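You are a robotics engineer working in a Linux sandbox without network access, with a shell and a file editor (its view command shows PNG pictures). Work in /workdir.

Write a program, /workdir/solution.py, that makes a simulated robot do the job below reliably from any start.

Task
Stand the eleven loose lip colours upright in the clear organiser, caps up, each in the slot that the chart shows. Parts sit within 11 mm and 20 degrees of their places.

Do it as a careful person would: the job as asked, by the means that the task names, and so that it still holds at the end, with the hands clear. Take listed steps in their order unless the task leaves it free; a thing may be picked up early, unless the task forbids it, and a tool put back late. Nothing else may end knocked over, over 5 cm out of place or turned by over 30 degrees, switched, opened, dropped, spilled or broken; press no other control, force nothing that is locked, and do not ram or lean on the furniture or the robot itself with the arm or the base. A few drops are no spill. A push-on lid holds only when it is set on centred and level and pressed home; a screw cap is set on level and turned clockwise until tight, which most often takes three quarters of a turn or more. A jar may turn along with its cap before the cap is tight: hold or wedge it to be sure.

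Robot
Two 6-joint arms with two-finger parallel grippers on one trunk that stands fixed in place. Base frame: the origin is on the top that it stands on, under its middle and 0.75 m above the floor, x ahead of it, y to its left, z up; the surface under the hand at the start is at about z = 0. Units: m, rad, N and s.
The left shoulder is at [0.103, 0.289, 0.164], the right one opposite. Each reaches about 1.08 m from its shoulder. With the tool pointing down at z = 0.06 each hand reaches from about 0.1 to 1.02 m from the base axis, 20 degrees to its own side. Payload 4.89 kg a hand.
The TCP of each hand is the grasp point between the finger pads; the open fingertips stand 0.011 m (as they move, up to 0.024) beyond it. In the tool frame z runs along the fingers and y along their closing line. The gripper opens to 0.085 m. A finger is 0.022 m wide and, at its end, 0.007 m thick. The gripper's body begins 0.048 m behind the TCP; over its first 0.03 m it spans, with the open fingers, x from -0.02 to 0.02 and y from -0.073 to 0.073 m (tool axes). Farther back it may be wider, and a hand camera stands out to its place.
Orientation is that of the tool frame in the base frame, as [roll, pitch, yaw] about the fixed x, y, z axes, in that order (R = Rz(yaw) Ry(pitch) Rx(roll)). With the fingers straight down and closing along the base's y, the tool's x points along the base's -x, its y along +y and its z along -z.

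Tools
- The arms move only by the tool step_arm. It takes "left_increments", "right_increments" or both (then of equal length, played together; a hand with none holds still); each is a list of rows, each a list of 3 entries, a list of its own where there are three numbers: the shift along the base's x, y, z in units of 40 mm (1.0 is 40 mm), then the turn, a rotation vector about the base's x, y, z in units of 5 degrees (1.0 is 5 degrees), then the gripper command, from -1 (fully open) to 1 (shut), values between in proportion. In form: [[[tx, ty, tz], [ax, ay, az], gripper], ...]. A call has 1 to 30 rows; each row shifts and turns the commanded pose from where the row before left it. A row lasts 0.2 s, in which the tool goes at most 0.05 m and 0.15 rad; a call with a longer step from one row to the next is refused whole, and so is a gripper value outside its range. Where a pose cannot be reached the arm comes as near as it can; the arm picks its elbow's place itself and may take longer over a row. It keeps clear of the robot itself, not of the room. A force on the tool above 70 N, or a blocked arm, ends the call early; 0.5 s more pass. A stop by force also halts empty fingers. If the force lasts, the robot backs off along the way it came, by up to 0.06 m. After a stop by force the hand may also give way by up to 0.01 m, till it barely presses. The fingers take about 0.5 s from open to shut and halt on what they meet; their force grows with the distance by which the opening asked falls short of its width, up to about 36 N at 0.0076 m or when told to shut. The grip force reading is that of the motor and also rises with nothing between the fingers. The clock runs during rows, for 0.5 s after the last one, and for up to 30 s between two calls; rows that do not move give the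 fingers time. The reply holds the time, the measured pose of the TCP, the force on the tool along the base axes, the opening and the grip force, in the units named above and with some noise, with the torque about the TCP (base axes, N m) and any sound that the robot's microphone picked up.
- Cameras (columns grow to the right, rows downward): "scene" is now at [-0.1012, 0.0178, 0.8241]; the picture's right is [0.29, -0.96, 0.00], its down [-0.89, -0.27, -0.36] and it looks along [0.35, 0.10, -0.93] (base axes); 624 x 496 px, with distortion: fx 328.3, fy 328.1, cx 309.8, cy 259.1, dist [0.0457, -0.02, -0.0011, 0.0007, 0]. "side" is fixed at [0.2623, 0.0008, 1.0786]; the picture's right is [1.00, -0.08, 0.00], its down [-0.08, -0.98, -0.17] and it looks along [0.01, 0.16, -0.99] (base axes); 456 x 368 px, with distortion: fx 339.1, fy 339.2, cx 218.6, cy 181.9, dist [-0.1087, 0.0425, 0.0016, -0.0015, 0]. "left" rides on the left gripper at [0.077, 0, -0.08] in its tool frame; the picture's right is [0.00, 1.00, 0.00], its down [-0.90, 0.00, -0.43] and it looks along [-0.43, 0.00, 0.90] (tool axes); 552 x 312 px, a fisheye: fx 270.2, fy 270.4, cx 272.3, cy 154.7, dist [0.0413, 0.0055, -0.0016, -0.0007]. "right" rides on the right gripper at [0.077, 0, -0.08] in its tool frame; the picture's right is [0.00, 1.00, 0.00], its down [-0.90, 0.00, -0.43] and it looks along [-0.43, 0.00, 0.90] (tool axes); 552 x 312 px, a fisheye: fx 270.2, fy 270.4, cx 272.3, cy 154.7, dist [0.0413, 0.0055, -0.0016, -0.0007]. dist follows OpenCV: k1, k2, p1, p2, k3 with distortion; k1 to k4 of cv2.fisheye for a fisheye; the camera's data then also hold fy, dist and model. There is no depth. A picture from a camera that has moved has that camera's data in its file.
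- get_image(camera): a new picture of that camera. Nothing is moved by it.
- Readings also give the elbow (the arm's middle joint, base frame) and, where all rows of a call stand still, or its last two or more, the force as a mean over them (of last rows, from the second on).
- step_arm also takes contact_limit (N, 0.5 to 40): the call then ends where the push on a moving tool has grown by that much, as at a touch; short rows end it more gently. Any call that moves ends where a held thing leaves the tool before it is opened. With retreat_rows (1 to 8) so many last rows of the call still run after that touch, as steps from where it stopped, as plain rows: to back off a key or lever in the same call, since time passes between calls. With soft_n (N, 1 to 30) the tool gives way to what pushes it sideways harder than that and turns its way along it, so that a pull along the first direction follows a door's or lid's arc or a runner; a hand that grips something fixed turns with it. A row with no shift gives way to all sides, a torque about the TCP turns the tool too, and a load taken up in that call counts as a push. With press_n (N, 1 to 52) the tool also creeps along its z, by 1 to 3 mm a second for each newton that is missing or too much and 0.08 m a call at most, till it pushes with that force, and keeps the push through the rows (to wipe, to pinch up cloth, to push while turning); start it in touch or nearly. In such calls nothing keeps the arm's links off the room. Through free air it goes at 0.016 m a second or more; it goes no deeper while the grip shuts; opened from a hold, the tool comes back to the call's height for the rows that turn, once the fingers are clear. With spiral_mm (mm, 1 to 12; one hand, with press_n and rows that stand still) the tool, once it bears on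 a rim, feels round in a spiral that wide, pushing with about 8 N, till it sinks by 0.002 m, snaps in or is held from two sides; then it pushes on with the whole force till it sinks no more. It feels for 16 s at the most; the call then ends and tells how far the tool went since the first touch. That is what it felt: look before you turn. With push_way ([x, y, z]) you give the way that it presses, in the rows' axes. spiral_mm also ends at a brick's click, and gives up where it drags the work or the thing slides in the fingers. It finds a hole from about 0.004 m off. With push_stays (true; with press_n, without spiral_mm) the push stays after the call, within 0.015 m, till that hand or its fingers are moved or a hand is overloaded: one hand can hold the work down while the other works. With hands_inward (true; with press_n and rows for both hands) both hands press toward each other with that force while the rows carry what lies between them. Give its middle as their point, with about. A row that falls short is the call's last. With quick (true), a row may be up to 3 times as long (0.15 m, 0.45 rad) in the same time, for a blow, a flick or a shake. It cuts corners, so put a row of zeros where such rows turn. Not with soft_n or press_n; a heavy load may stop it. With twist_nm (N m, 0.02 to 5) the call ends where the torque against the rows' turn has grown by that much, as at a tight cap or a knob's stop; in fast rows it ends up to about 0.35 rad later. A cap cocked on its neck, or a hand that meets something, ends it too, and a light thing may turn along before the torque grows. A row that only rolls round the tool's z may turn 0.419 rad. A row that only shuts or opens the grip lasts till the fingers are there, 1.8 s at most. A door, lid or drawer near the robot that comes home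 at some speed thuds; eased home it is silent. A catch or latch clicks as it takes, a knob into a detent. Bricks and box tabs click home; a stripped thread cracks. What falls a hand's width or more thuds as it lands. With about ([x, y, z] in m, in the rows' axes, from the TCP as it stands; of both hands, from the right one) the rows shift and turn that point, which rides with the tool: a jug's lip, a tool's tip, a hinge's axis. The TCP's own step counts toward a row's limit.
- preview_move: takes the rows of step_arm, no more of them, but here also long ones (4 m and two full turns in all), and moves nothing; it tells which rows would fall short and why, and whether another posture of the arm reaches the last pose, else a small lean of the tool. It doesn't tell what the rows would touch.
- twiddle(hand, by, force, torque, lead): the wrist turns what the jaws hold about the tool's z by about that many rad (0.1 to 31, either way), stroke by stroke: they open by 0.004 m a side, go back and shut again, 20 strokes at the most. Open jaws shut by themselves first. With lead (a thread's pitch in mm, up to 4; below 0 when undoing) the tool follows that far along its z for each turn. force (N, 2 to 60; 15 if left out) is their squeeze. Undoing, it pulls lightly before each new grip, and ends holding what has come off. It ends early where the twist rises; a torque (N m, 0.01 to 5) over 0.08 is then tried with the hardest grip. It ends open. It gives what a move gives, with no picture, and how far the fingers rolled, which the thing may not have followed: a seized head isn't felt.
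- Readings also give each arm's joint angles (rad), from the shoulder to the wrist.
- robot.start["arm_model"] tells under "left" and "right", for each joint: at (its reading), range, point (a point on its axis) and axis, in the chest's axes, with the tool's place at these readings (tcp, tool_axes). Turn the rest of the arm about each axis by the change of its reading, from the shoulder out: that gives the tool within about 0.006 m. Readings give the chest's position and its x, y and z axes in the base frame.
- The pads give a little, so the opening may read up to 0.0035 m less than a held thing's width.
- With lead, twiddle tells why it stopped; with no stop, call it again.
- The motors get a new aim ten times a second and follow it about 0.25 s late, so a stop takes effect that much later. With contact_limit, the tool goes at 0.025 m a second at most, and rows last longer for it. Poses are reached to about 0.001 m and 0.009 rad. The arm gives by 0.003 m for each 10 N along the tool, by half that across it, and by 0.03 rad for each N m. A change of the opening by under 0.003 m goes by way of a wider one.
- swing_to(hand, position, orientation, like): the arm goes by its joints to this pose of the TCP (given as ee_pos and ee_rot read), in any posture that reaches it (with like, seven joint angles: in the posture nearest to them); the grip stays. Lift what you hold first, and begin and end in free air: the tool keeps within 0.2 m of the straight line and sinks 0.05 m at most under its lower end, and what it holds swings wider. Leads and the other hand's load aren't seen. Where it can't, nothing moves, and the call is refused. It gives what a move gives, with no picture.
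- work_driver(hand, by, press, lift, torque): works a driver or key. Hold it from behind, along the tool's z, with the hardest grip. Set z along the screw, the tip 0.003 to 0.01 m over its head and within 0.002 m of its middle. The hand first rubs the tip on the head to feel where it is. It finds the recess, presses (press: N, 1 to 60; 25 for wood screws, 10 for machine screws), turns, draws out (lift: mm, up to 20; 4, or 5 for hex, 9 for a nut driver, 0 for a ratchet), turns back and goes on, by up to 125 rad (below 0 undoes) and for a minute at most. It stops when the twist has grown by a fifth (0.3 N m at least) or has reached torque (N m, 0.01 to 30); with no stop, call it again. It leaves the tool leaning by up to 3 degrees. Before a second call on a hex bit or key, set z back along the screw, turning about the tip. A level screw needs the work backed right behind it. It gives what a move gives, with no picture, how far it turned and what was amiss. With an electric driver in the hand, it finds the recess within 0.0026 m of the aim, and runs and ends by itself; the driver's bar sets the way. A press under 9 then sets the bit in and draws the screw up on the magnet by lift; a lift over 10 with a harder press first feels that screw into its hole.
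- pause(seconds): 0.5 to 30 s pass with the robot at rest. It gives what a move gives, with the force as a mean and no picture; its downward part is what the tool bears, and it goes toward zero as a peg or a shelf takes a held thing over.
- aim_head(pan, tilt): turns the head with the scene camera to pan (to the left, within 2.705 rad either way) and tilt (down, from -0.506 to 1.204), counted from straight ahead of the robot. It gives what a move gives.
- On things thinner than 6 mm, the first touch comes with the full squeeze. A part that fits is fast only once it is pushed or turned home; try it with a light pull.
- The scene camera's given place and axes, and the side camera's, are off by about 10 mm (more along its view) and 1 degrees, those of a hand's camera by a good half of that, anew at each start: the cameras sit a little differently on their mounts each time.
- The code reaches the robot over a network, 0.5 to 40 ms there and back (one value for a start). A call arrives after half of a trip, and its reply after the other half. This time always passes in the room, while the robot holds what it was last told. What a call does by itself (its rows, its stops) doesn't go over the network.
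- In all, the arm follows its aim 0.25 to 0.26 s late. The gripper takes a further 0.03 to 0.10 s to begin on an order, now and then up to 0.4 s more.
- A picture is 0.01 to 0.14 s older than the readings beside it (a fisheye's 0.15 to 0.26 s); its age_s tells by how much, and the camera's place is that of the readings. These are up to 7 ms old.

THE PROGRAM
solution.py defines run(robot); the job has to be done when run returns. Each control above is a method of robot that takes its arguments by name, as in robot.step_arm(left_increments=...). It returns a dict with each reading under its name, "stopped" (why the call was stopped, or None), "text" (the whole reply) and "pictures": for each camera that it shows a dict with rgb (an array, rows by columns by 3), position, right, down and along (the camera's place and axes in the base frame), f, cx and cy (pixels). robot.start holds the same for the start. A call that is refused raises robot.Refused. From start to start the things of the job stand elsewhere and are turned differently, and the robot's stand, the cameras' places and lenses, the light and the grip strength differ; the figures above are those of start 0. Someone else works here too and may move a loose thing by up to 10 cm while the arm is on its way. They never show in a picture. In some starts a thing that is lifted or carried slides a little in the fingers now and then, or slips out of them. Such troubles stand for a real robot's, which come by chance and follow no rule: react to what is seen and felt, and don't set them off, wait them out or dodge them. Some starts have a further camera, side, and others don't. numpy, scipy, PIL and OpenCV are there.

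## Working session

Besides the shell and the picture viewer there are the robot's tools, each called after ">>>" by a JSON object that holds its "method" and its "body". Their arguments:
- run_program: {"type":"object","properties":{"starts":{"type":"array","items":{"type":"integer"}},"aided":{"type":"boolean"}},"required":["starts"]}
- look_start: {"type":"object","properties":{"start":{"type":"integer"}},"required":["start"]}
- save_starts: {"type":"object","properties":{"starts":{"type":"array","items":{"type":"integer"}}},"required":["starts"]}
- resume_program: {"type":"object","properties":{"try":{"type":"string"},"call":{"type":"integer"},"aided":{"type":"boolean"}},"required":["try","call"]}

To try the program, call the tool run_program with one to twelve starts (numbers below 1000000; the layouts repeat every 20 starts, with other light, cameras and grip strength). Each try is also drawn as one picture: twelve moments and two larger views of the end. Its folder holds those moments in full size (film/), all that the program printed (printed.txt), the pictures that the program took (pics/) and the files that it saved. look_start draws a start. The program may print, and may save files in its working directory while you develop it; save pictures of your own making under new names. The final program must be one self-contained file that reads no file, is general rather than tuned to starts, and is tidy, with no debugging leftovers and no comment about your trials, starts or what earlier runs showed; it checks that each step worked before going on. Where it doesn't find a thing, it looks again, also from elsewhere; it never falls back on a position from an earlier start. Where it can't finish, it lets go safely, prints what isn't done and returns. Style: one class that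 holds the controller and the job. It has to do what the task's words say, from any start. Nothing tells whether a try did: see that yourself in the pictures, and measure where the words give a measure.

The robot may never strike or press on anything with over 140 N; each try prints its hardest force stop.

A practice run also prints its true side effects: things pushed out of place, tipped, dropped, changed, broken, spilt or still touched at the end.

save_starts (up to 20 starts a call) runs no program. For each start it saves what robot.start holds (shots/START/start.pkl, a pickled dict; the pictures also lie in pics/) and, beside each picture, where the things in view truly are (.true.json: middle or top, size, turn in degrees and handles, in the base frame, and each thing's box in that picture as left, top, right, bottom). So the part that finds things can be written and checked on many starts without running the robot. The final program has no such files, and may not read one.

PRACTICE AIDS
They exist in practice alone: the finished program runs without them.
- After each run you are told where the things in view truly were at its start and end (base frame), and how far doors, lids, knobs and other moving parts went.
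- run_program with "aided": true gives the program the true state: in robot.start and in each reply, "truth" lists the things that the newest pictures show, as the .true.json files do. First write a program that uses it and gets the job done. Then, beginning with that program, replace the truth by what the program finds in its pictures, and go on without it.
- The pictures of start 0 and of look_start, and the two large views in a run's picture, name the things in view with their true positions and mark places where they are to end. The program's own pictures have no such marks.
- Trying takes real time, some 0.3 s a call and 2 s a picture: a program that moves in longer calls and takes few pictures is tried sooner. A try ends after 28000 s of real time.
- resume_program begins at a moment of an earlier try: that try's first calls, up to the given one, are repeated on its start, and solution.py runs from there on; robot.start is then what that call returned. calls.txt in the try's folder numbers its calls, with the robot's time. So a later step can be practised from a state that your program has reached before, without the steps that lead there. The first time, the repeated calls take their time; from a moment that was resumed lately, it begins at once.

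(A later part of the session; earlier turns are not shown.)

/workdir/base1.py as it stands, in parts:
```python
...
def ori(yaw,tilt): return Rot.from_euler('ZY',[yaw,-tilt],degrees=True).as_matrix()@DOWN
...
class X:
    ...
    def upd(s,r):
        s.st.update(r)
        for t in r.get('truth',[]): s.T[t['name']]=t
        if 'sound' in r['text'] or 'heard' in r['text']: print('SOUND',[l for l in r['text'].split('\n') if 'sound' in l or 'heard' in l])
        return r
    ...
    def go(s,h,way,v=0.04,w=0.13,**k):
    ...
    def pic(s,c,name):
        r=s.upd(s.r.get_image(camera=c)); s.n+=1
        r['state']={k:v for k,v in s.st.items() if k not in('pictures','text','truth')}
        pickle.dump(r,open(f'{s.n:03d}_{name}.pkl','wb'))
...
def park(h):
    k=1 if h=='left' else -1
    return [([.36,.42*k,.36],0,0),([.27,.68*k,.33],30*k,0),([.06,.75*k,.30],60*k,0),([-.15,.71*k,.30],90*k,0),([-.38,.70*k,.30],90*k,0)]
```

View /workdir/tmp/a.png

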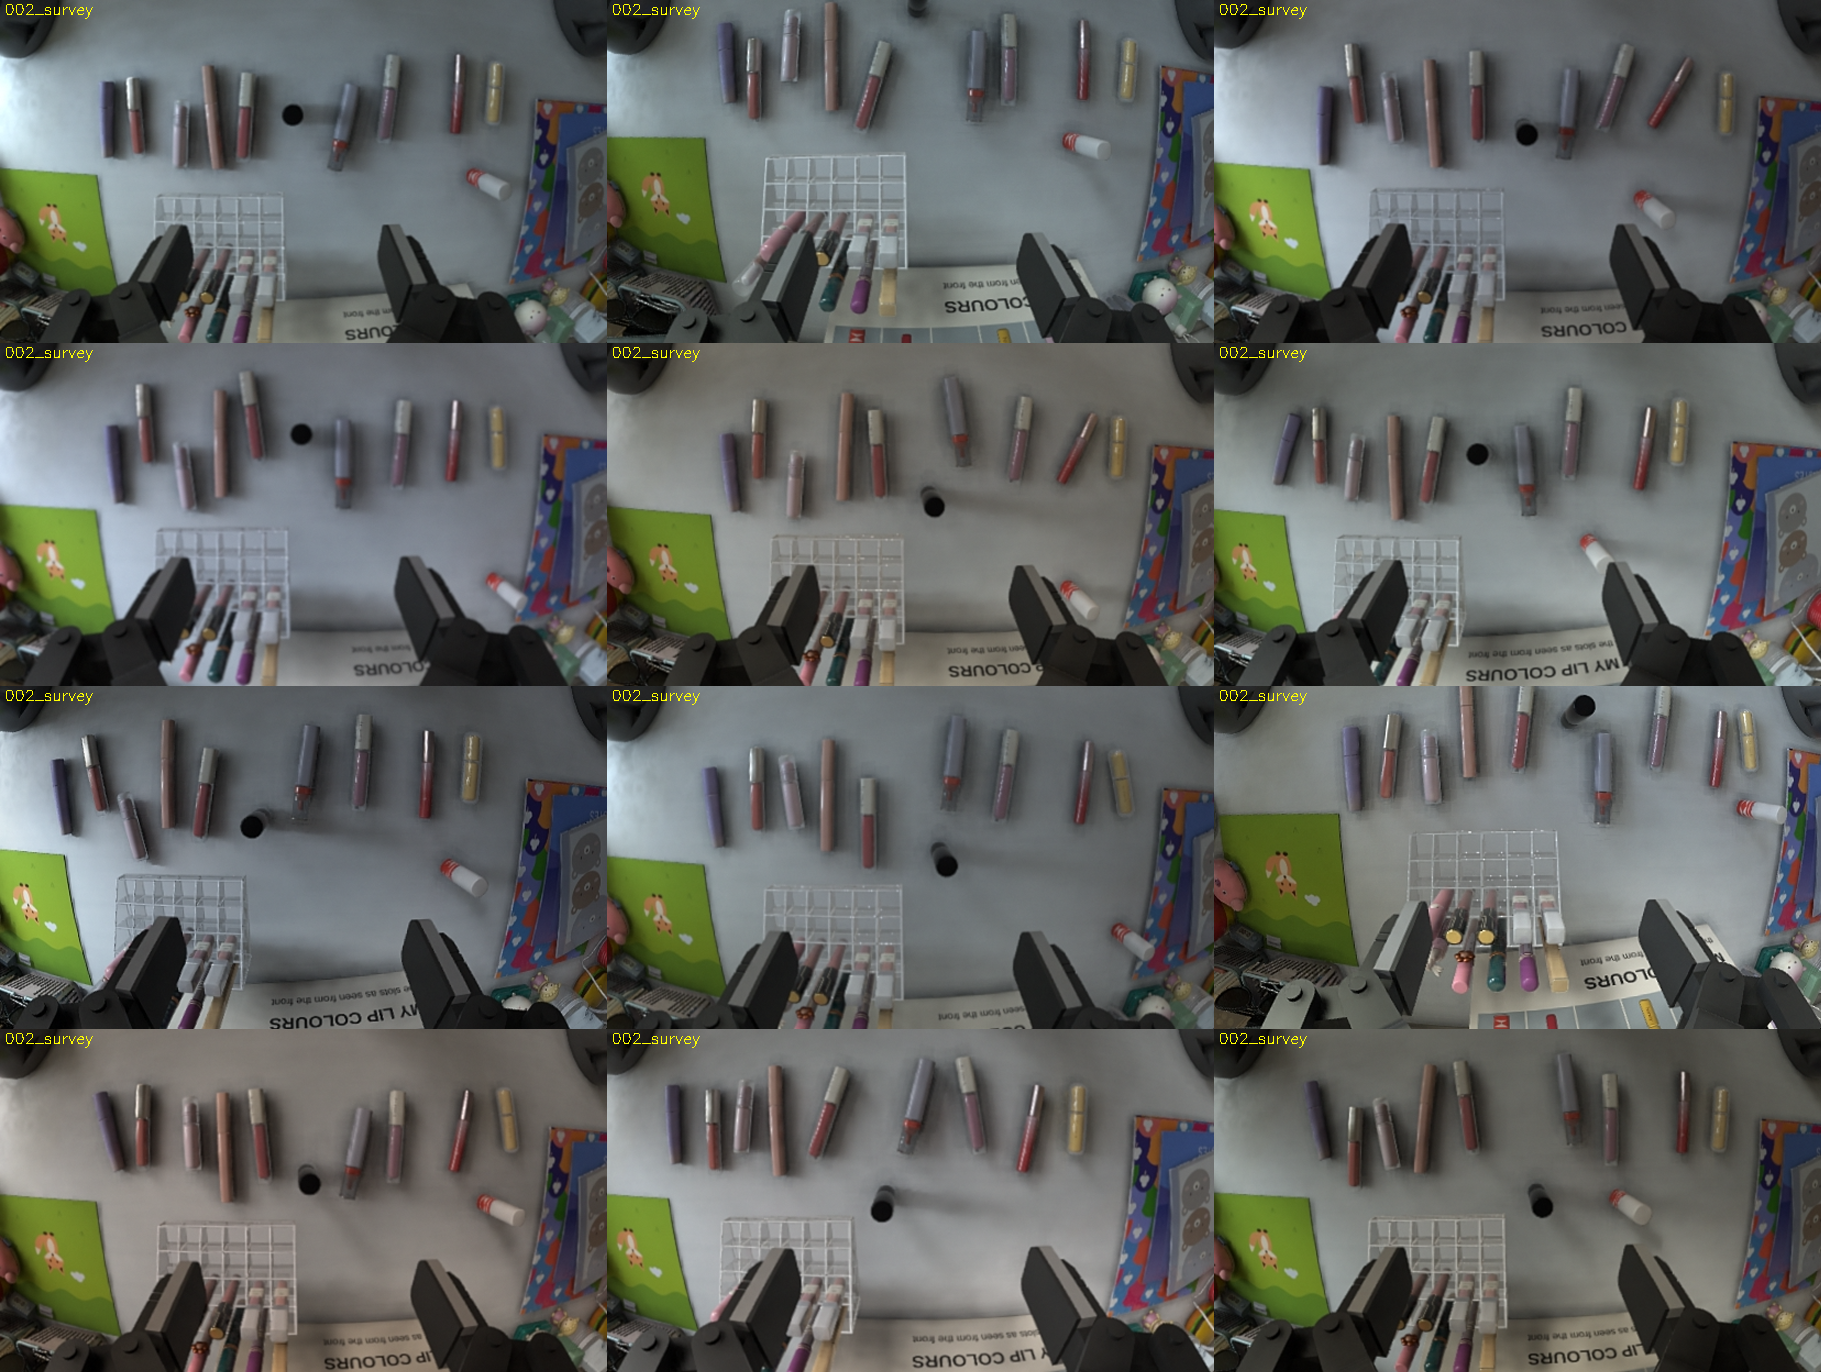

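View /workdir/tmp/b.png

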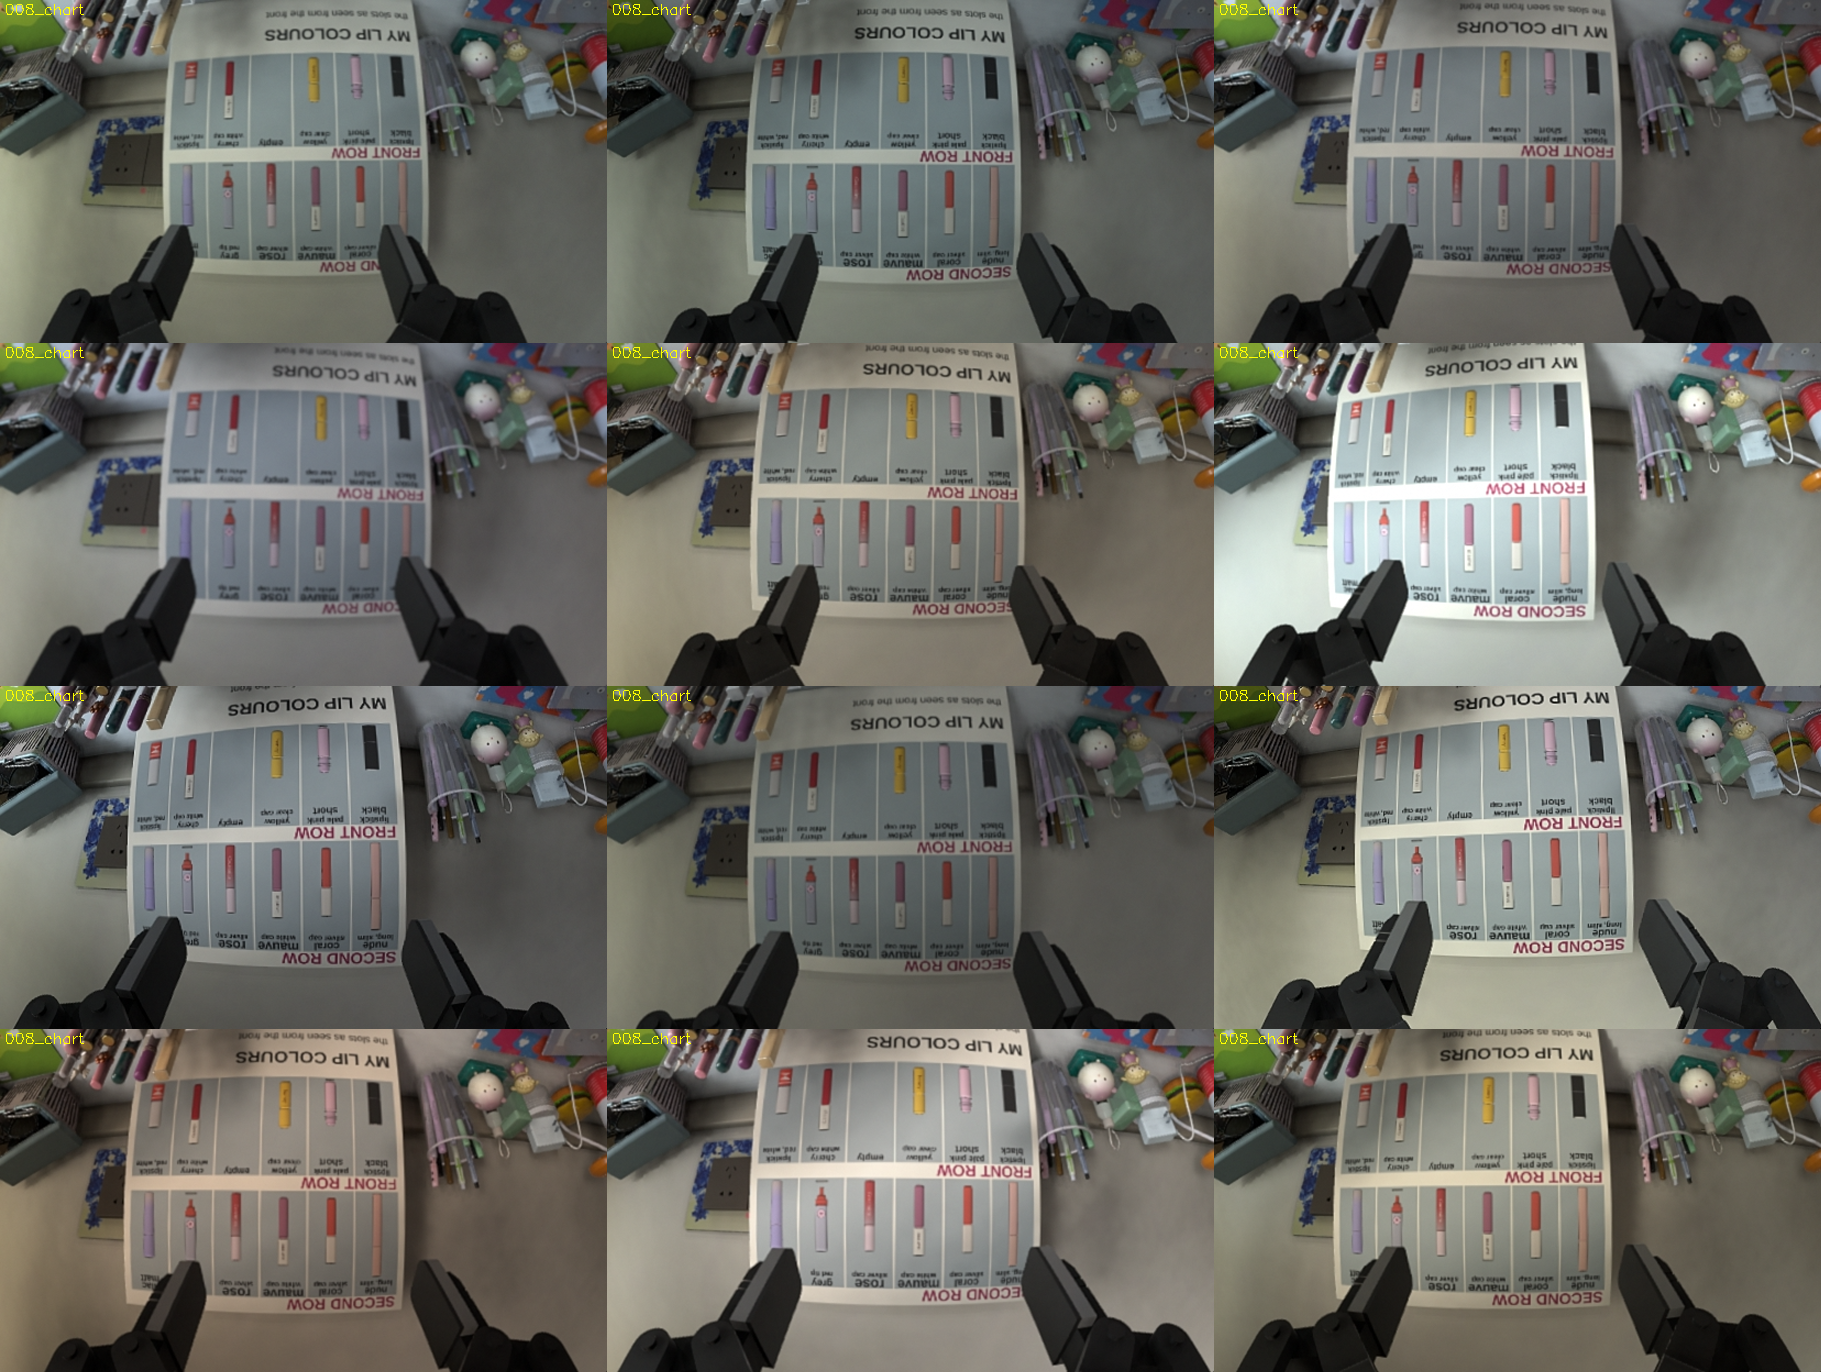

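```bash
cd /workdir; mkdir -p dev; cat > dev/v1.py <<'E'
import numpy as np, cv2, pickle, glob
from types import SimpleNamespace as NS
from scipy.spatial.transform import Rotation as Rot
from scipy.optimize import least_squares, minimize, linear_sum_assignment
from scipy.ndimage import map_coordinates
UP=np.array([0,0,1.])
def heading(yaw):
    return np.array([np.cos(yaw),np.sin(yaw),0*yaw]).T
def hand_boxes(w):
    h=w/2
    F=[((-.011,h,-.014),(.011,h+.0072,.0243)),((-.0075,h,-.014),(.0075,h+.0135,.0185)),((-.014,h-.002,-.034),(.014,h+.034,-.013)),((-.02,0,-.085),(.02,.073,-.034))]
    F=np.array(F); return np.concatenate([F,np.sort(F*[1,-1,1],axis=1)])
class P:
    def __init__(s): s.mount=np.zeros(6)
    def view(s,f):
        r=pickle.load(open(f,'rb')); p=r['pictures']['left']; st=r['state']
        v=NS(rgb=p['rgb'],axes=Rot.from_matrix(np.array([p['right'],p['down'],p['along']]).T).as_matrix(),origin=np.array(p['position']),focal=np.array([p['f'],p['fy']]),centre=np.array([p['cx'],p['cy']]),dist=p['dist'],truth={t['name']:t for t in r.get('truth',[])})
        v.log=np.log(cv2.GaussianBlur(p['rgb'].astype(np.float32),(0,0),.6)+8); v.grey=v.log.mean(2)
        v.tcp=np.array(st['left_ee_pos']); v.R=Rot.from_euler('xyz',st['left_ee_rot']).as_matrix(); v.w=st['left_grip_width']
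        v.valid=np.ones(v.grey.shape,np.uint8)
        lat=np.stack(np.meshgrid(*[[0,.5,1]]*3),-1).reshape(-1,3)
        for lo,hi in hand_boxes(v.w):
            uv=s.project(v,v.tcp+(lo+lat*(hi-lo))@v.R.T); cv2.fillConvexPoly(v.valid,cv2.convexHull(uv.astype(np.int32)),0)
        v.valid=cv2.erode(v.valid,np.ones((9,9))).astype(np.float32)
        return v
    def eye(s,v,m=None):
        m=s.mount if m is None else m
        return v.origin+v.axes@m[:3],v.axes@Rot.from_rotvec(m[3:]).as_matrix()
    def project(s,v,P,m=None):
        c,A=s.eye(v,m); q=(P-c)@A; r=np.hypot(q[...,0],q[...,1])+1e-12; t=np.arctan2(r,q[...,2]); d=v.dist; t2=t*t
        return q[...,:2]*(t*(1+t2*(d[0]+t2*(d[1]+t2*(d[2]+t2*d[3]))))/r)[...,None]*v.focal+v.centre
    def sample(s,im,uv):
        return cv2.remap(im,uv.astype(np.float32),None,cv2.INTER_LINEAR)
E
cat > t.py <<'E'
import sys; sys.path.insert(0,'dev')
from v1 import *
p=P(); p.mount=np.load('tmp/cal0.npy')[7:13]
fs=sorted(glob.glob('runs/009_start0/*.pkl'))
ims=[]
for f in [fs[0],fs[7],fs[8],[f for f in fs if 'lilac_grip' in f][0]]:
    v=p.view(f); im=(v.rgb[:,:,::-1]/255)**.6*255; im=cv2.resize(im.astype(np.uint8),None,fx=1.6,fy=1.6)
    for lo,hi in hand_boxes(v.w):
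        lat=np.stack(np.meshgrid(*[[0,.5,1]]*3),-1).reshape(-1,3)
        uv=p.project(v,v.tcp+(lo+lat*(hi-lo))@v.R.T); cv2.polylines(im,[cv2.convexHull((uv*1.6).astype(np.int32))],True,(0,255,255),1)
    ims.append(im)
cv2.imwrite('tmp/a.png',np.vstack([np.hstack(ims[:2]),np.hstack(ims[2:])]))
E
python t.py
```

```text
(no output)
```

View /workdir/tmp/a.png

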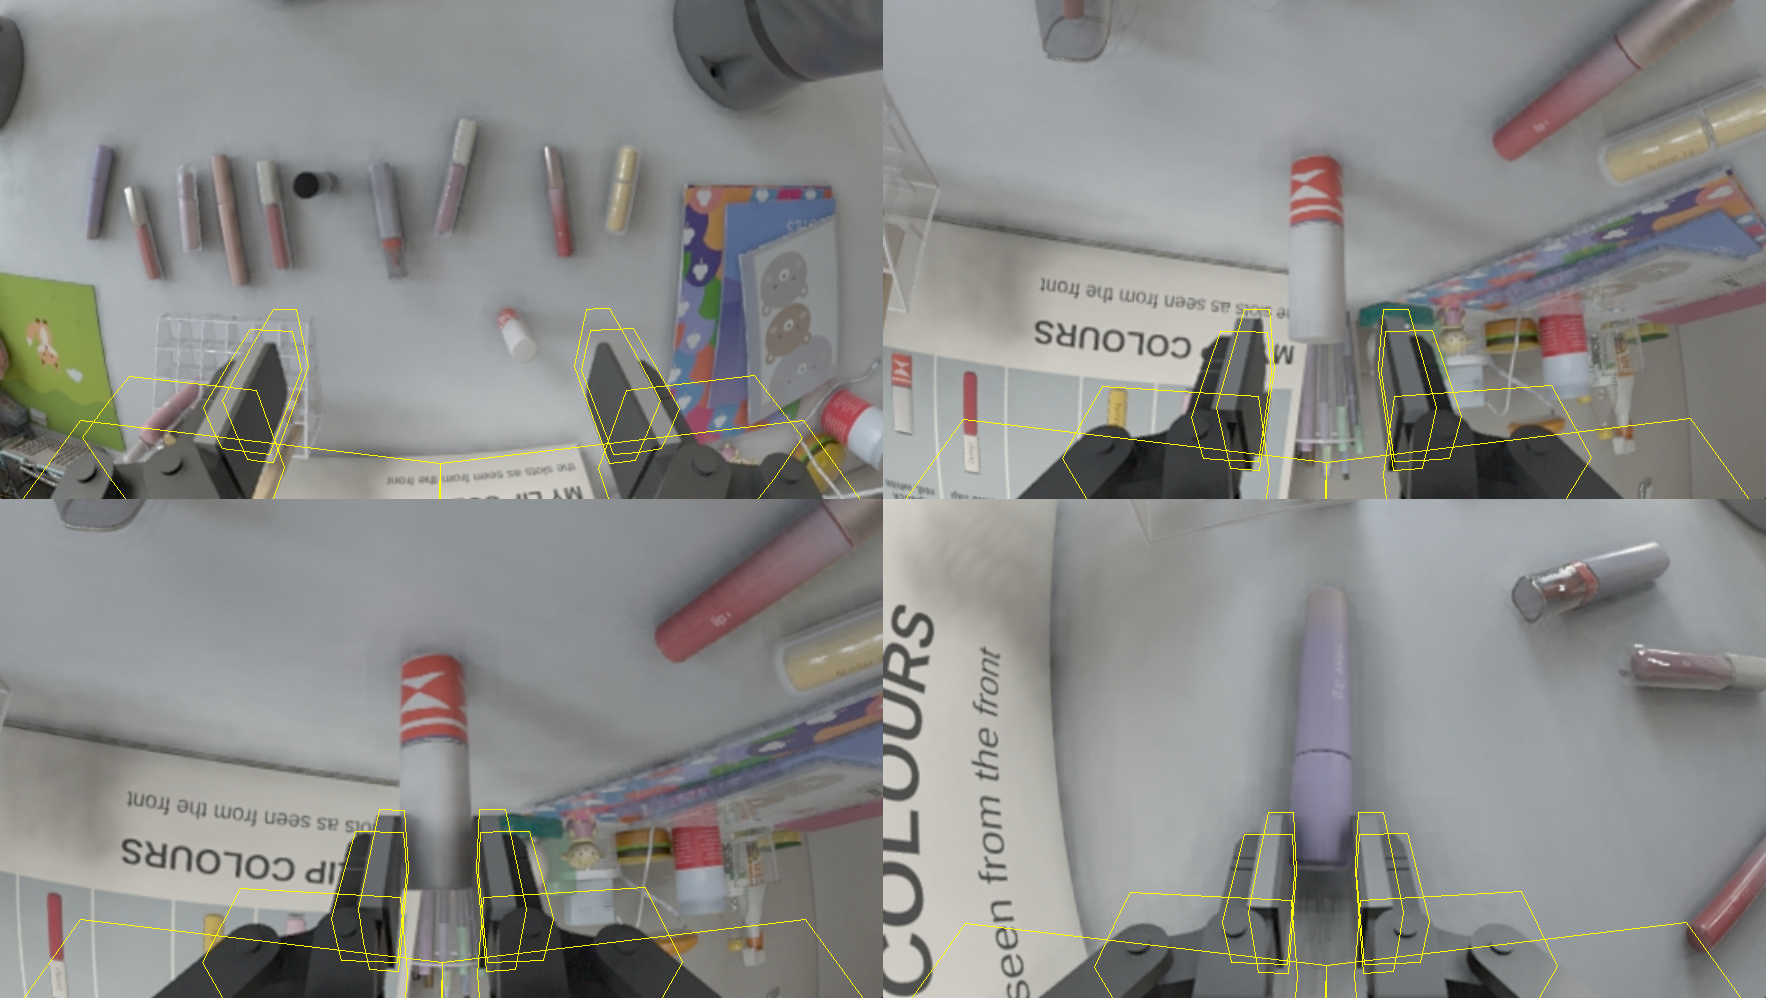

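```bash
cd /workdir; cat >> dev/v1.py <<'E'
PITCH=np.array([.02588,.02616]); RIM0=.0177; RISE=.461
def frame(pose):
    return np.array([pose[0],pose[1],0.]),Rot.from_euler('z',pose[2]).as_matrix()
def rim_drawing(a,b):
    """a across, b up the slope (horizontal distance)"""
    pass
class P2(P):
    def find_panel(s,views,feature,pattern,step,z0,lean,xs,yr,yaws):
        """pattern rows run up the slope from the base line, columns along +y"""
        best=(-1,None); rows,cols=pattern.shape
        ims=[feature(v) for v in views]
        pat=(pattern-pattern.mean()).astype(np.float32); pat/=np.linalg.norm(pat)
        ym=np.mean(yr); half=int((yr[1]-yr[0])/2/step); pad=max(1,int((xs[1]-xs[0])*np.cos(lean)/step/2+.5))
        a=(np.arange(cols+2*half)-half-(cols-1)/2)*step; b=(np.arange(rows+2*pad)-pad-3)*step
        for yaw in yaws:
            f=heading(yaw); side=heading(yaw+np.pi/2); up=f*np.cos(lean)+UP*np.sin(lean)
            for x in xs:
                o=np.array([x,ym,z0]); Pn=o+a[None,:,None]*side+b[:,None,None]*up
                tot=0; wt=0
                for v,im in zip(views,ims):
                    uv=s.project(v,Pn); w=s.sample(v.valid,uv); tot=tot+w*s.sample(im,uv); wt=wt+w
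                m=cv2.matchTemplate(tot/np.maximum(wt,1),pat,cv2.TM_CCOEFF_NORMED)
                i,j=np.unravel_index(m.argmax(),m.shape)
                if m[i,j]>best[0]:
                    q=o+(j-half)*step*side+(i-pad)*step*np.cos(lean)*f
                    best=(m[i,j],np.array([q[0],q[1],yaw]))
        return best
    def ridges(s,v):
        return np.clip(cv2.morphologyEx(v.grey,cv2.MORPH_TOPHAT,np.ones((7,7))),0,.12)
    def rim_pattern(s,step):
        lean=np.arctan(RISE); b=(np.arange(int(2.6*PITCH[0]/np.cos(lean)/step)+3)-3)*step*np.cos(lean)/PITCH[0]
        n=int(3.7*PITCH[1]/step); a=np.arange(-n,n+1)*step/PITCH[1]
        A,B=np.meshgrid(a,b)
        d=np.minimum(np.hypot(A-np.clip(np.round(A),-3,3),np.minimum(B,0)),np.hypot(B-np.round(B),np.maximum(abs(A)-3,0)))
        return np.exp(-(d/.07)**2)
    def find_org(s,views,xs,yr,yaws):
        return s.find_panel(views,s.ridges,s.rim_pattern(.0015),.0015,RIM0,np.arctan(RISE),xs,yr,yaws)
    def rim_points(s,pose):
        t=np.array([.25,.5,.75])
        across=[(i,j+k-3) for i in range(3) for j in range(6) for k in t]; along=[(i+k,j-3) for j in range(7) for i in range(2) for k in t]
        g=np.array(across+along)*PITCH; pts=np.c_[g,RIM0+RISE*g[:,0]]
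        way=np.array([[0,1,0]]*len(across)+[[1,0,RISE]]*len(along))
        o,R=frame(pose); return o+pts@R.T,way@R.T
    def rim_marks(s,v,pose,m,reach):
        pts,way=s.rim_points(pose); uv=s.project(v,pts,m); t=s.project(v,pts+1e-4*way,m)-uv; t/=np.linalg.norm(t,axis=1)[:,None]; n=t[:,::-1]*[1,-1]
        k=np.arange(-reach-3,reach+3.01,.25); a=np.arange(-2,3)
        q=uv[:,None,None]+k[None,:,None,None]*n[:,None,None]+a[None,None,:,None]*t[:,None,None]
        pr=map_coordinates(v.grey,[q[...,1],q[...,0]],order=3,mode='nearest').mean(2)
        rd=pr[:,12:-12]-np.maximum(pr[:,:-24],pr[:,24:]); sharp=pr[:,12:-12]-.5*(pr[:,4:-20]+pr[:,20:-4])
        best=np.where(rd>.5*rd.max(1,keepdims=True),sharp,-9).argmax(1)
        ok=(rd.max(1)>.025)&(best>0)&(best<rd.shape[1]-1)&(s.sample(v.valid,uv[None])[0]>.99)
        return uv+k[12:-12][best][:,None]*n,n,ok
    def calibrate(s,views,pose):
        x=np.r_[pose,s.mount]; own=[]
        for v in views:
            sc,p=s.find_org([v],pose[0]+np.arange(-.012,.0121,.004),(pose[1]-.018,pose[1]+.018),pose[2]+np.radians([-3,-1.5,0,1.5,3])); own.append(p)
        s.dbg=[np.round((p-pose)*1e3) for p in own]
        marks=[s.rim_marks(v,p,s.mount,5) for v,p in zip(views,own)]
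        for reach in (4,3,2,2,2):
            def res(x):
                pts=s.rim_points(x[:3])[0]
                return np.concatenate([((s.project(v,pts,x[3:])-m)*n).sum(1)[ok] for v,(m,n,ok) in zip(views,marks)]+[x[3:]/np.repeat([.02,.03],3)])
            r=least_squares(res,x,loss='cauchy' if reach<4 else 'soft_l1',f_scale=.4,x_scale=1e-3); x=r.x
            marks=[s.rim_marks(v,x[:3],x[3:],reach) for v in views]
        s.mount=x[3:]; return x[:3],np.median(abs(r.fun)),np.mean([m[2].mean() for m in marks])
E
cat > t.py <<'E'
import sys,time; sys.path.insert(0,'dev')
from v1 import *
cal={}
for d in sorted(glob.glob('runs/012_*'))+sorted(glob.glob('runs/010_*'))+['runs/009_start0']:
    p=P2(); t=time.time()
    sv=[p.view(f) for f in sorted(glob.glob(d+'/*survey.pkl'))]; ov=[p.view(f) for f in sorted(glob.glob(d+'/*org.pkl'))]
    sc,pose=p.find_org(sv,np.arange(.2,.45,.008),(-.35,.15),np.radians(np.arange(-9,9.1,3))); t1=time.time()-t
    q,res,fr=p.calibrate(ov,pose); cal[d]=(q,p.mount)
    print(d[5:],'%.2f'%sc,np.round(pose,3),np.round(q,4),np.round(p.mount[:3]*1e3,1),np.round(np.degrees(p.mount[3:]),2),'%.2f %.2f t %.1f %.1f'%(res,fr,t1,time.time()-t))
pickle.dump(cal,open('tmp/cal.pk','wb'))
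E
python t.py
```

```text
012_start10 0.51 [ 0.315 -0.115  0.   ] [ 0.3098 -0.1198  0.0742] [ 5.5 26.2  0.9] [ 6.8  -1.43 -2.76] 0.28 0.45 t 5.0 7.0
012_start11 0.70 [ 0.277 -0.059  0.   ] [ 0.2857 -0.0639 -0.0202] [-1.9  4.4  0.1] [-0.61 -1.89  1.15] 0.26 0.99 t 4.5 5.9
012_start12 0.53 [ 0.339 -0.113  0.   ] [ 0.3365 -0.1144 -0.0181] [3.6 4.1 0.5] [ 1.42 -1.79  1.28] 0.30 0.90 t 3.0 4.1
012_start13 0.45 [ 0.301 -0.166  0.   ] [ 0.3172 -0.1528  0.0754] [10.5 -8.6 -2.8] [-5.01  1.01 -1.77] 0.25 0.38 t 4.2 5.8
012_start15 0.58 [ 0.336 -0.121  0.052] [ 0.3377 -0.1107 -0.0694] [14.1  3.7  0.9] [-0.27 -3.15  3.47] 0.27 0.81 t 4.1 5.8
012_start2 0.44 [ 0.365 -0.126  0.   ] [ 0.3609 -0.1171  0.0201] [ 19.  -20.2  -3. ] [-2.58 -3.25 -0.78] 0.50 0.67 t 3.4 4.9
012_start3 0.70 [ 0.288 -0.11   0.   ] [ 0.2867 -0.1142 -0.0143] [ 7.2 -1.3 -3.6] [ 0.25 -3.14  1.21] 0.27 0.92 t 3.8 4.9
012_start4 0.44 [ 0.333 -0.12   0.   ] [ 0.3358 -0.1143 -0.0272] [10.8 -2.8 -5. ] [-0.97 -2.3   1.01] 0.26 0.84 t 2.8 3.8
012_start6 0.35 [ 0.335 -0.126  0.052] [ 0.3362 -0.1136 -0.0626] [14.   6.  -4.5] [ 0.15 -2.61  2.57] 0.27 0.70 t 4.3 5.2
012_start7 0.46 [ 0.363 -0.113  0.   ] [ 0.3611 -0.1179  0.0123] [ -6.6 -21.    1.4] [-3.42  0.35  1.18] 0.44 0.66 t 3.1 4.6
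012_start8 0.40 [ 0.333 -0.172  0.   ] [ 0.3364 -0.1662  0.0158] [ 3.1 -0.4 -8.3] [-0.63 -0.03 -0.45] 0.26 0.91 t 2.7 3.5
012_start9 0.36 [ 0.304 -0.172  0.   ] [ 0.316  -0.1503  0.0154] [17.3 -6.3 -2.4] [-2.51  0.4  -0.47] 0.24 0.36 t 2.8 4.1
010_start1 0.52 [ 0.28  -0.061  0.   ] [ 0.2857 -0.0652  0.0133] [-3.3  3.2 -7.8] [-0.12 -0.23 -0.45] 0.25 1.00 t 2.4 3.7
010_start14 0.54 [ 0.281 -0.161  0.   ] [ 0.2876 -0.1631  0.0511] [-7.1 -0.1 -4.3] [-0.08  1.48 -2.91] 0.25 0.83 t 2.5 3.8
010_start5 0.47 [ 0.36  -0.164  0.   ] [ 0.3617 -0.1676  0.0248] [-6.4 -0.9 -4.4] [ 0.45  0.96 -0.11] 0.25 0.59 t 2.8 4.7
009_start0 0.50 [ 0.341 -0.067  0.   ] [ 0.3368 -0.0657 -0.0014] [ 2.6 -2.6  1.6] [-0.04 -0.8   0.54] 0.24 0.93 t 3.3 4.8
```

```bash
cd /workdir; cat base1.py | sed 's/^        print(.go.,h.*$//; s/^        print(.grip.,h.*$//' > solution.py; cat >> solution.py <<'E'
def run(robot):
    x=X(robot); L='left'; Z=np.array([0,0,1.])
    for h in('right','left'):
        p=x.pose(h)[0]; x.go(h,[([0.36,p[1],0.40],0,0)]+(park(h) if h=='right' else []))
    O=np.array([.3363,-.0651,0])
    def aim(P,yaw,tilt,d):
        R=ori(yaw,tilt); return (P-d*(R@np.array([-0.43,0,0.903]))-R@np.array([0.077,0,-0.08]),yaw,tilt)
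    for yaw,tilt,d in [(0,-10,0.27),(-45,20,0.23),(0,35,0.22),(40,15,0.23),(-20,-20,.27),(-90,20,.23),(60,40,.22)]:
        w=aim(O+[.04,0,.03],yaw,tilt,d)
        x.go(L,[w]); x.pic(L,'a'); e=[np.round((x.pose(L)[0]-w[0])*1e3,1)]
        x.upd(robot.pause(seconds=.5)); x.pic(L,'b'); e+=[np.round((x.pose(L)[0]-w[0])*1e3,1)]
        x.upd(robot.pause(seconds=1)); x.pic(L,'c'); e+=[np.round((x.pose(L)[0]-w[0])*1e3,1)]
        print(*e)
E
```

```text
(no output)
```

>>> {"method": "run_program", "body": {"starts": [0]}}

```text
start 0: the program ran to its end; ended at 49 s after 45 calls; force stops 0; side effects: gloss beige/cap was pushed out of place; picture: runs/013_start0/film.png
truly, at the start (base frame, m): slim nude lip gloss middle [0.263, -0.059, 0.007], turned -83.0 degrees; coral lip gloss middle [0.273, -0.154, 0.007], turned -78.0 degrees; spare mauve lip gloss middle [0.226, 0.137, 0.008], turned -103.0 degrees; rose lip gloss middle [0.243, 0.231, 0.007], turned -79.0 degrees; grey lip gloss middle [0.273, 0.089, 0.008], turned -81.0 degrees; lilac lip gloss middle [0.226, -0.218, 0.008], turned -109.0 degrees; black lipstick middle [0.215, 0.032, 0.014], turned 130.0 degrees; blush pink lip gloss middle [0.244, -0.101, 0.009], turned -89.0 degrees; yellow lip gloss middle [0.23, 0.285, 0.011], turned -98.0 degrees; spare cherry lip gloss middle [0.258, -0.014, 0.008], turned -83.0 degrees; red and white lipstick middle [0.336, 0.19, 0.015], turned -33.0 degrees; pink rosette lip gloss wand middle [0.427, -0.074, 0.102], turned -90.0 degrees; dark teal lip gloss wand middle [0.427, -0.047, 0.103], turned -90.0 degrees; plum lip gloss wand middle [0.427, -0.022, 0.103], turned -90.0 degrees; brick-red lip gloss wand middle [0.428, -0.13,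 0.095], turned -90.0 degrees; beige square lip gloss wand middle [0.427, 0.0, 0.103], turned -90.0 degrees
truly, at the end (base frame, m): slim nude lip gloss middle [0.263, -0.059, 0.007], turned -83.0 degrees; coral lip gloss middle [0.273, -0.154, 0.007], turned -78.0 degrees; spare mauve lip gloss middle [0.226, 0.137, 0.008], turned -103.0 degrees; rose lip gloss middle [0.243, 0.231, 0.007], turned -79.0 degrees; grey lip gloss middle [0.273, 0.089, 0.008], turned -81.0 degrees; lilac lip gloss middle [0.226, -0.218, 0.008], turned -109.0 degrees; black lipstick middle [0.215, 0.032, 0.014], turned 130.0 degrees; blush pink lip gloss middle [0.244, -0.101, 0.009], turned -89.0 degrees; yellow lip gloss middle [0.23, 0.285, 0.011], turned -98.0 degrees; spare cherry lip gloss middle [0.258, -0.014, 0.008], turned -83.0 degrees; red and white lipstick middle [0.336, 0.19, 0.015], turned -33.0 degrees; pink pearl lip gloss wand middle [0.403, -0.105, 0.077], turned -90.0 degrees; black-capped terracotta lip gloss wand middle [0.403, -0.081, 0.078], turned -90.0 degrees; pink pearl lip gloss middle [0.403, -0.105, 0.05], turned -90.0 degrees; brick-red lip gloss wand middle [0.429, -0.13, 0.095], turned -90.0 degrees; brick-red lip gloss middle [0.429, -0.13, 0.071], turned -90.0 degrees
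[0.8 2.7 2.1] [1.  2.9 2.2] [1.  2.9 2.2]
[-0.8 -0.4 -1.3] [-0.8 -0.4 -1.5] [-0.8 -0.4 -1.5]
[-0.7  0.8  0.3] [-0.6  0.9  0.4] [-0.6  0.9  0.4]
[-0.3 -1.1  0.2] [-0.3 -0.7  0. ] [-0.3 -0.7  0. ]
[ 0.3  0.8 -1. ] [ 0.2  0.7 -1.3] [ 0.2  0.7 -1.2]
[-0.2  0.9  8.5] [-0.2  1.1  8.3] [-0.3  1.2  8.1]
[ 0.1  0.3 -7.6] [-0.2  0.3 -7.1] [-0.2  0.3 -7.1]
```

```bash
cd /workdir; cat > t.py <<'E'
import sys,time; sys.path.insert(0,'dev')
from v1 import *
p=P2(); fs=sorted(glob.glob('runs/013_start0/*.pkl')); V=[p.view(f) for f in fs]
for k in range(0,len(V),3):
    o=[]
    for a,b in ((0,2),(1,2)):
        sh=cv2.phaseCorrelate(V[k+a].grey[20:170,120:430].astype(float),V[k+b].grey[20:170,120:430].astype(float))[0]
        o+=[np.round(sh,2),np.round((V[k+a].origin-V[k+b].origin)*1e3,2)]
    print(*o)
for k in range(3):
    for sel in ([0,1,2,3],[0,1,2,3,4,5,6]):
        p=P2(); q,res,fr=p.calibrate([V[3*i+k] for i in sel],np.array([.336,-.065,0]))
        print(k,np.round(q,4),np.round(p.mount[:3]*1e3,1),np.round(np.degrees(p.mount[3:]),2),'%.2f %.2f'%(res,fr))
print(np.load('tmp/cal0.npy'))
E
python t.py
```

```text
[ 0.57 -0.33] [ 0.  -0.6  0. ] [0.01 0.  ] [0. 0. 0.]
[-0.3  -0.21] [0.1 0.2 0.2] [-0.01 -0.  ] [0. 0. 0.]
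[-0.05  0.16] [-0.3 -0.3  0.1] [ 0.02 -0.01] [0. 0. 0.]
[0.33 0.86] [ 0.1 -0.5  0.1] [0.01 0.01] [0. 0. 0.]
[-0.46  0.  ] [0.2 0.2 0.1] [ 0.01 -0.03] [0. 0. 0.]
[0.96 1.  ] [-0.1 -0.1  0.2] [0.39 0.15] [0.1 0.  0.1]
[0.05 0.81] [ 0.4 -0.1 -0.6] [-0.02  0.01] [0.  0.  0.1]
0 [ 0.3365 -0.0669  0.0126] [-1.5 -1.7  1.7] [0.23 0.05 0.04] 0.25 0.98
0 [ 0.337  -0.0659  0.0101] [ 1.  -3.6  1.6] [-0.31 -0.33  0.05] 0.48 0.89
1 [ 0.3361 -0.065   0.0086] [ 1.  -3.9  1.1] [-0.25 -0.23  0.02] 0.24 0.98
1 [ 0.3364 -0.0651  0.0112] [ 1.2 -5.   1.4] [-0.55 -0.28 -0.08] 0.25 0.92
2 [ 0.3361 -0.065   0.0085] [ 1.  -3.9  1.1] [-0.25 -0.22  0.02] 0.24 0.98
2 [ 0.3364 -0.0651  0.0107] [ 1.3 -4.8  1.3] [-0.52 -0.29 -0.05] 0.25 0.91
[ 3.36968780e-01 -6.51454801e-02  8.44971011e-03  2.55228393e-02
  2.57530259e-02  1.79573214e-02  4.60043024e-01  2.12512649e-04
 -3.62246099e-03  1.31302687e-03  1.47816528e-03 -1.65589478e-02
  2.02935598e-03  1.52661272e-02 -4.33446196e+00 -1.46126182e+00
  9.51369981e-03]
```

```bash
cd /workdir
python - <<'E'
s=open('dev/v1.py').read()
s=s.replace("b=(np.arange(rows+2*pad)-pad-3)*step","b=(np.arange(rows+2*pad)-pad-lead)*step").replace("def find_panel(s,views,feature,pattern,step,z0,lean,xs,yr,yaws):","def find_panel(s,views,feature,pattern,step,z0,lean,xs,yr,yaws,lead=0):")
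s=s.replace("b=(np.arange(int(2.6*PITCH[0]/np.cos(lean)/step)+3)-3)*step","b=(np.arange(int(2.6*PITCH[0]/np.cos(lean)/step)+24)-24)*step").replace("n=int(3.7*PITCH[1]/step)","n=int(4.3*PITCH[1]/step)")
s=s.replace("np.hypot(B-np.round(B),","np.hypot(B-np.maximum(np.round(B),0),").replace("xs,yr,yaws)\n    def rim_points","xs,yr,yaws,24)\n    def rim_points")
s=s.replace("[x[3:]/np.repeat([.02,.03],3)]","[x[3:]/np.repeat([.02,.03],3)]*8")
open('dev/v1.py','w').write(s)
E
cat > t.py <<'E'
import sys,time; sys.path.insert(0,'dev')
from v1 import *
cal={}
for d in sorted(glob.glob('runs/012_*'))+sorted(glob.glob('runs/010_*'))+['runs/009_start0']:
    p=P2(); t=time.time()
    sv=[p.view(f) for f in sorted(glob.glob(d+'/*survey.pkl'))]; ov=[p.view(f) for f in sorted(glob.glob(d+'/*org.pkl'))]
    sc,pose=p.find_org(sv,np.arange(.2,.45,.008),(-.35,.15),np.radians(np.arange(-9,9.1,3))); t1=time.time()-t
    sc2,pose2=p.find_org(ov[:1],pose[0]+np.arange(-.04,.041,.004),(pose[1]-.04,pose[1]+.04),pose[2]+np.radians(np.arange(-6,6.1,1.5)))
    q,res,fr=p.calibrate(ov,pose2); cal[d]=(q,p.mount)
    print(d[5:],'%.2f %.2f'%(sc,sc2),np.round(pose,3),np.round(pose2,3),np.round(q,4),np.round(p.mount[:3]*1e3,1),np.round(np.degrees(p.mount[3:]),1),'%.2f %.2f'%(res,fr))
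pickle.dump(cal,open('tmp/cal.pk','wb'))
E
python t.py
```

```text
012_start10 0.59 0.60 [ 0.345 -0.116  0.   ] [ 0.343 -0.113  0.   ] [ 0.3362 -0.1157 -0.0107] [ 5.3 -3.   6.9] [ 0.9 -1.5  1. ] 0.28 0.92
012_start11 0.74 0.85 [ 0.277 -0.059  0.   ] [ 0.279 -0.053  0.   ] [ 0.2857 -0.0642 -0.0143] [-2.3  4.5  0.1] [-0.6 -1.8  0.9] 0.26 0.99
012_start12 0.61 0.68 [ 0.339 -0.113  0.   ] [ 0.34 -0.11  0.  ] [ 0.3364 -0.1131 -0.0308] [4.5 0.1 0.3] [ 0.4 -1.8  1.2] 0.28 0.90
012_start13 0.51 0.56 [ 0.301 -0.166  0.   ] [ 0.331 -0.164  0.026] [ 0.3364 -0.1656  0.0045] [-1.9  4.9  8.7] [-0.3  0.1  0.5] 0.24 0.94
012_start15 0.64 0.71 [ 0.336 -0.121  0.052] [ 0.334 -0.114  0.026] [ 0.3376 -0.1109 -0.0682] [13.8  3.9  0.8] [-0.2 -3.1  3.4] 0.28 0.82
012_start2 0.47 0.52 [ 0.365 -0.126  0.   ] [ 0.368 -0.12   0.026] [ 0.3609 -0.117   0.0109] [ 19.  -19.3  -3.2] [-2.4 -3.2 -0.3] 0.50 0.67
012_start3 0.74 0.73 [ 0.288 -0.11   0.   ] [ 0.289 -0.107  0.026] [ 0.2866 -0.1143 -0.0094] [ 6.5 -1.5 -3.5] [ 0.2 -3.   1. ] 0.31 0.92
012_start4 0.53 0.60 [ 0.333 -0.12   0.   ] [ 0.336 -0.115  0.   ] [ 0.3358 -0.1145 -0.0247] [10.2 -2.1 -5. ] [-0.8 -2.2  0.9] 0.29 0.85
012_start6 0.44 0.61 [ 0.335 -0.126  0.052] [ 0.333 -0.118  0.026] [ 0.3342 -0.1156  0.0045] [ 4.5 -0.5 -6.7] [-1.1 -0.6  0.5] 0.26 0.67
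012_start7 0.50 0.53 [ 0.363 -0.113  0.   ] [ 0.335 -0.113  0.   ] [ 0.3361 -0.1166  0.0236] [ -6.4  -0.5 -10.3] [-0.4  0.6 -0.7] 0.24 0.99
012_start8 0.49 0.54 [ 0.333 -0.172  0.   ] [ 0.333 -0.169  0.   ] [ 0.3364 -0.1662  0.0142] [ 3.1 -0.1 -8.4] [-0.5 -0.  -0.3] 0.25 0.91
012_start9 0.41 0.50 [ 0.335 -0.17   0.   ] [ 0.336 -0.167  0.   ] [ 0.3357 -0.1672  0.0104] [ 1.2 -0.7  7.4] [-0.4  0.2 -0.4] 0.25 0.88
010_start1 0.54 0.60 [ 0.28  -0.061  0.   ] [ 0.283 -0.061  0.   ] [ 0.2857 -0.0651  0.0119] [-3.3  3.2 -7.7] [-0.1 -0.2 -0.4] 0.24 1.00
010_start14 0.60 0.70 [ 0.281 -0.161  0.   ] [ 0.288 -0.16   0.   ] [ 0.2875 -0.1627  0.0317] [-5.1  0.7 -4.4] [ 0.1  0.8 -1.9] 0.27 0.86
010_start5 0.51 0.55 [ 0.36  -0.164  0.   ] [ 0.36  -0.164  0.   ] [ 0.3617 -0.1675  0.0154] [-3.2 -2.2 -4.1] [0.1 0.2 0.1] 0.24 0.59
009_start0 0.56 0.66 [ 0.341 -0.067  0.   ] [ 0.339 -0.065  0.026] [ 0.3367 -0.0658  0.0016] [ 2.3 -2.7  1.6] [-0.1 -0.7  0.4] 0.24 0.93
```

```bash
cd /workdir; cat > t.py <<'E'
import sys,time; sys.path.insert(0,'dev')
from v1 import *
p=P2(); R=[]
for d in ['012_start2','012_start6','010_start5']:
    ov=[p.view(f) for f in sorted(glob.glob('runs/'+d+'/*org.pkl'))]
    R.append(np.hstack([cv2.resize(np.clip(v.rgb[20:240,150:410,::-1]*1.5,0,255).astype(np.uint8),None,fx=1.8,fy=1.8,interpolation=cv2.INTER_CUBIC) for v in ov]))
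cv2.imwrite('tmp/a.png',np.vstack(R))
E
python t.py
```

```text
(no output)
```

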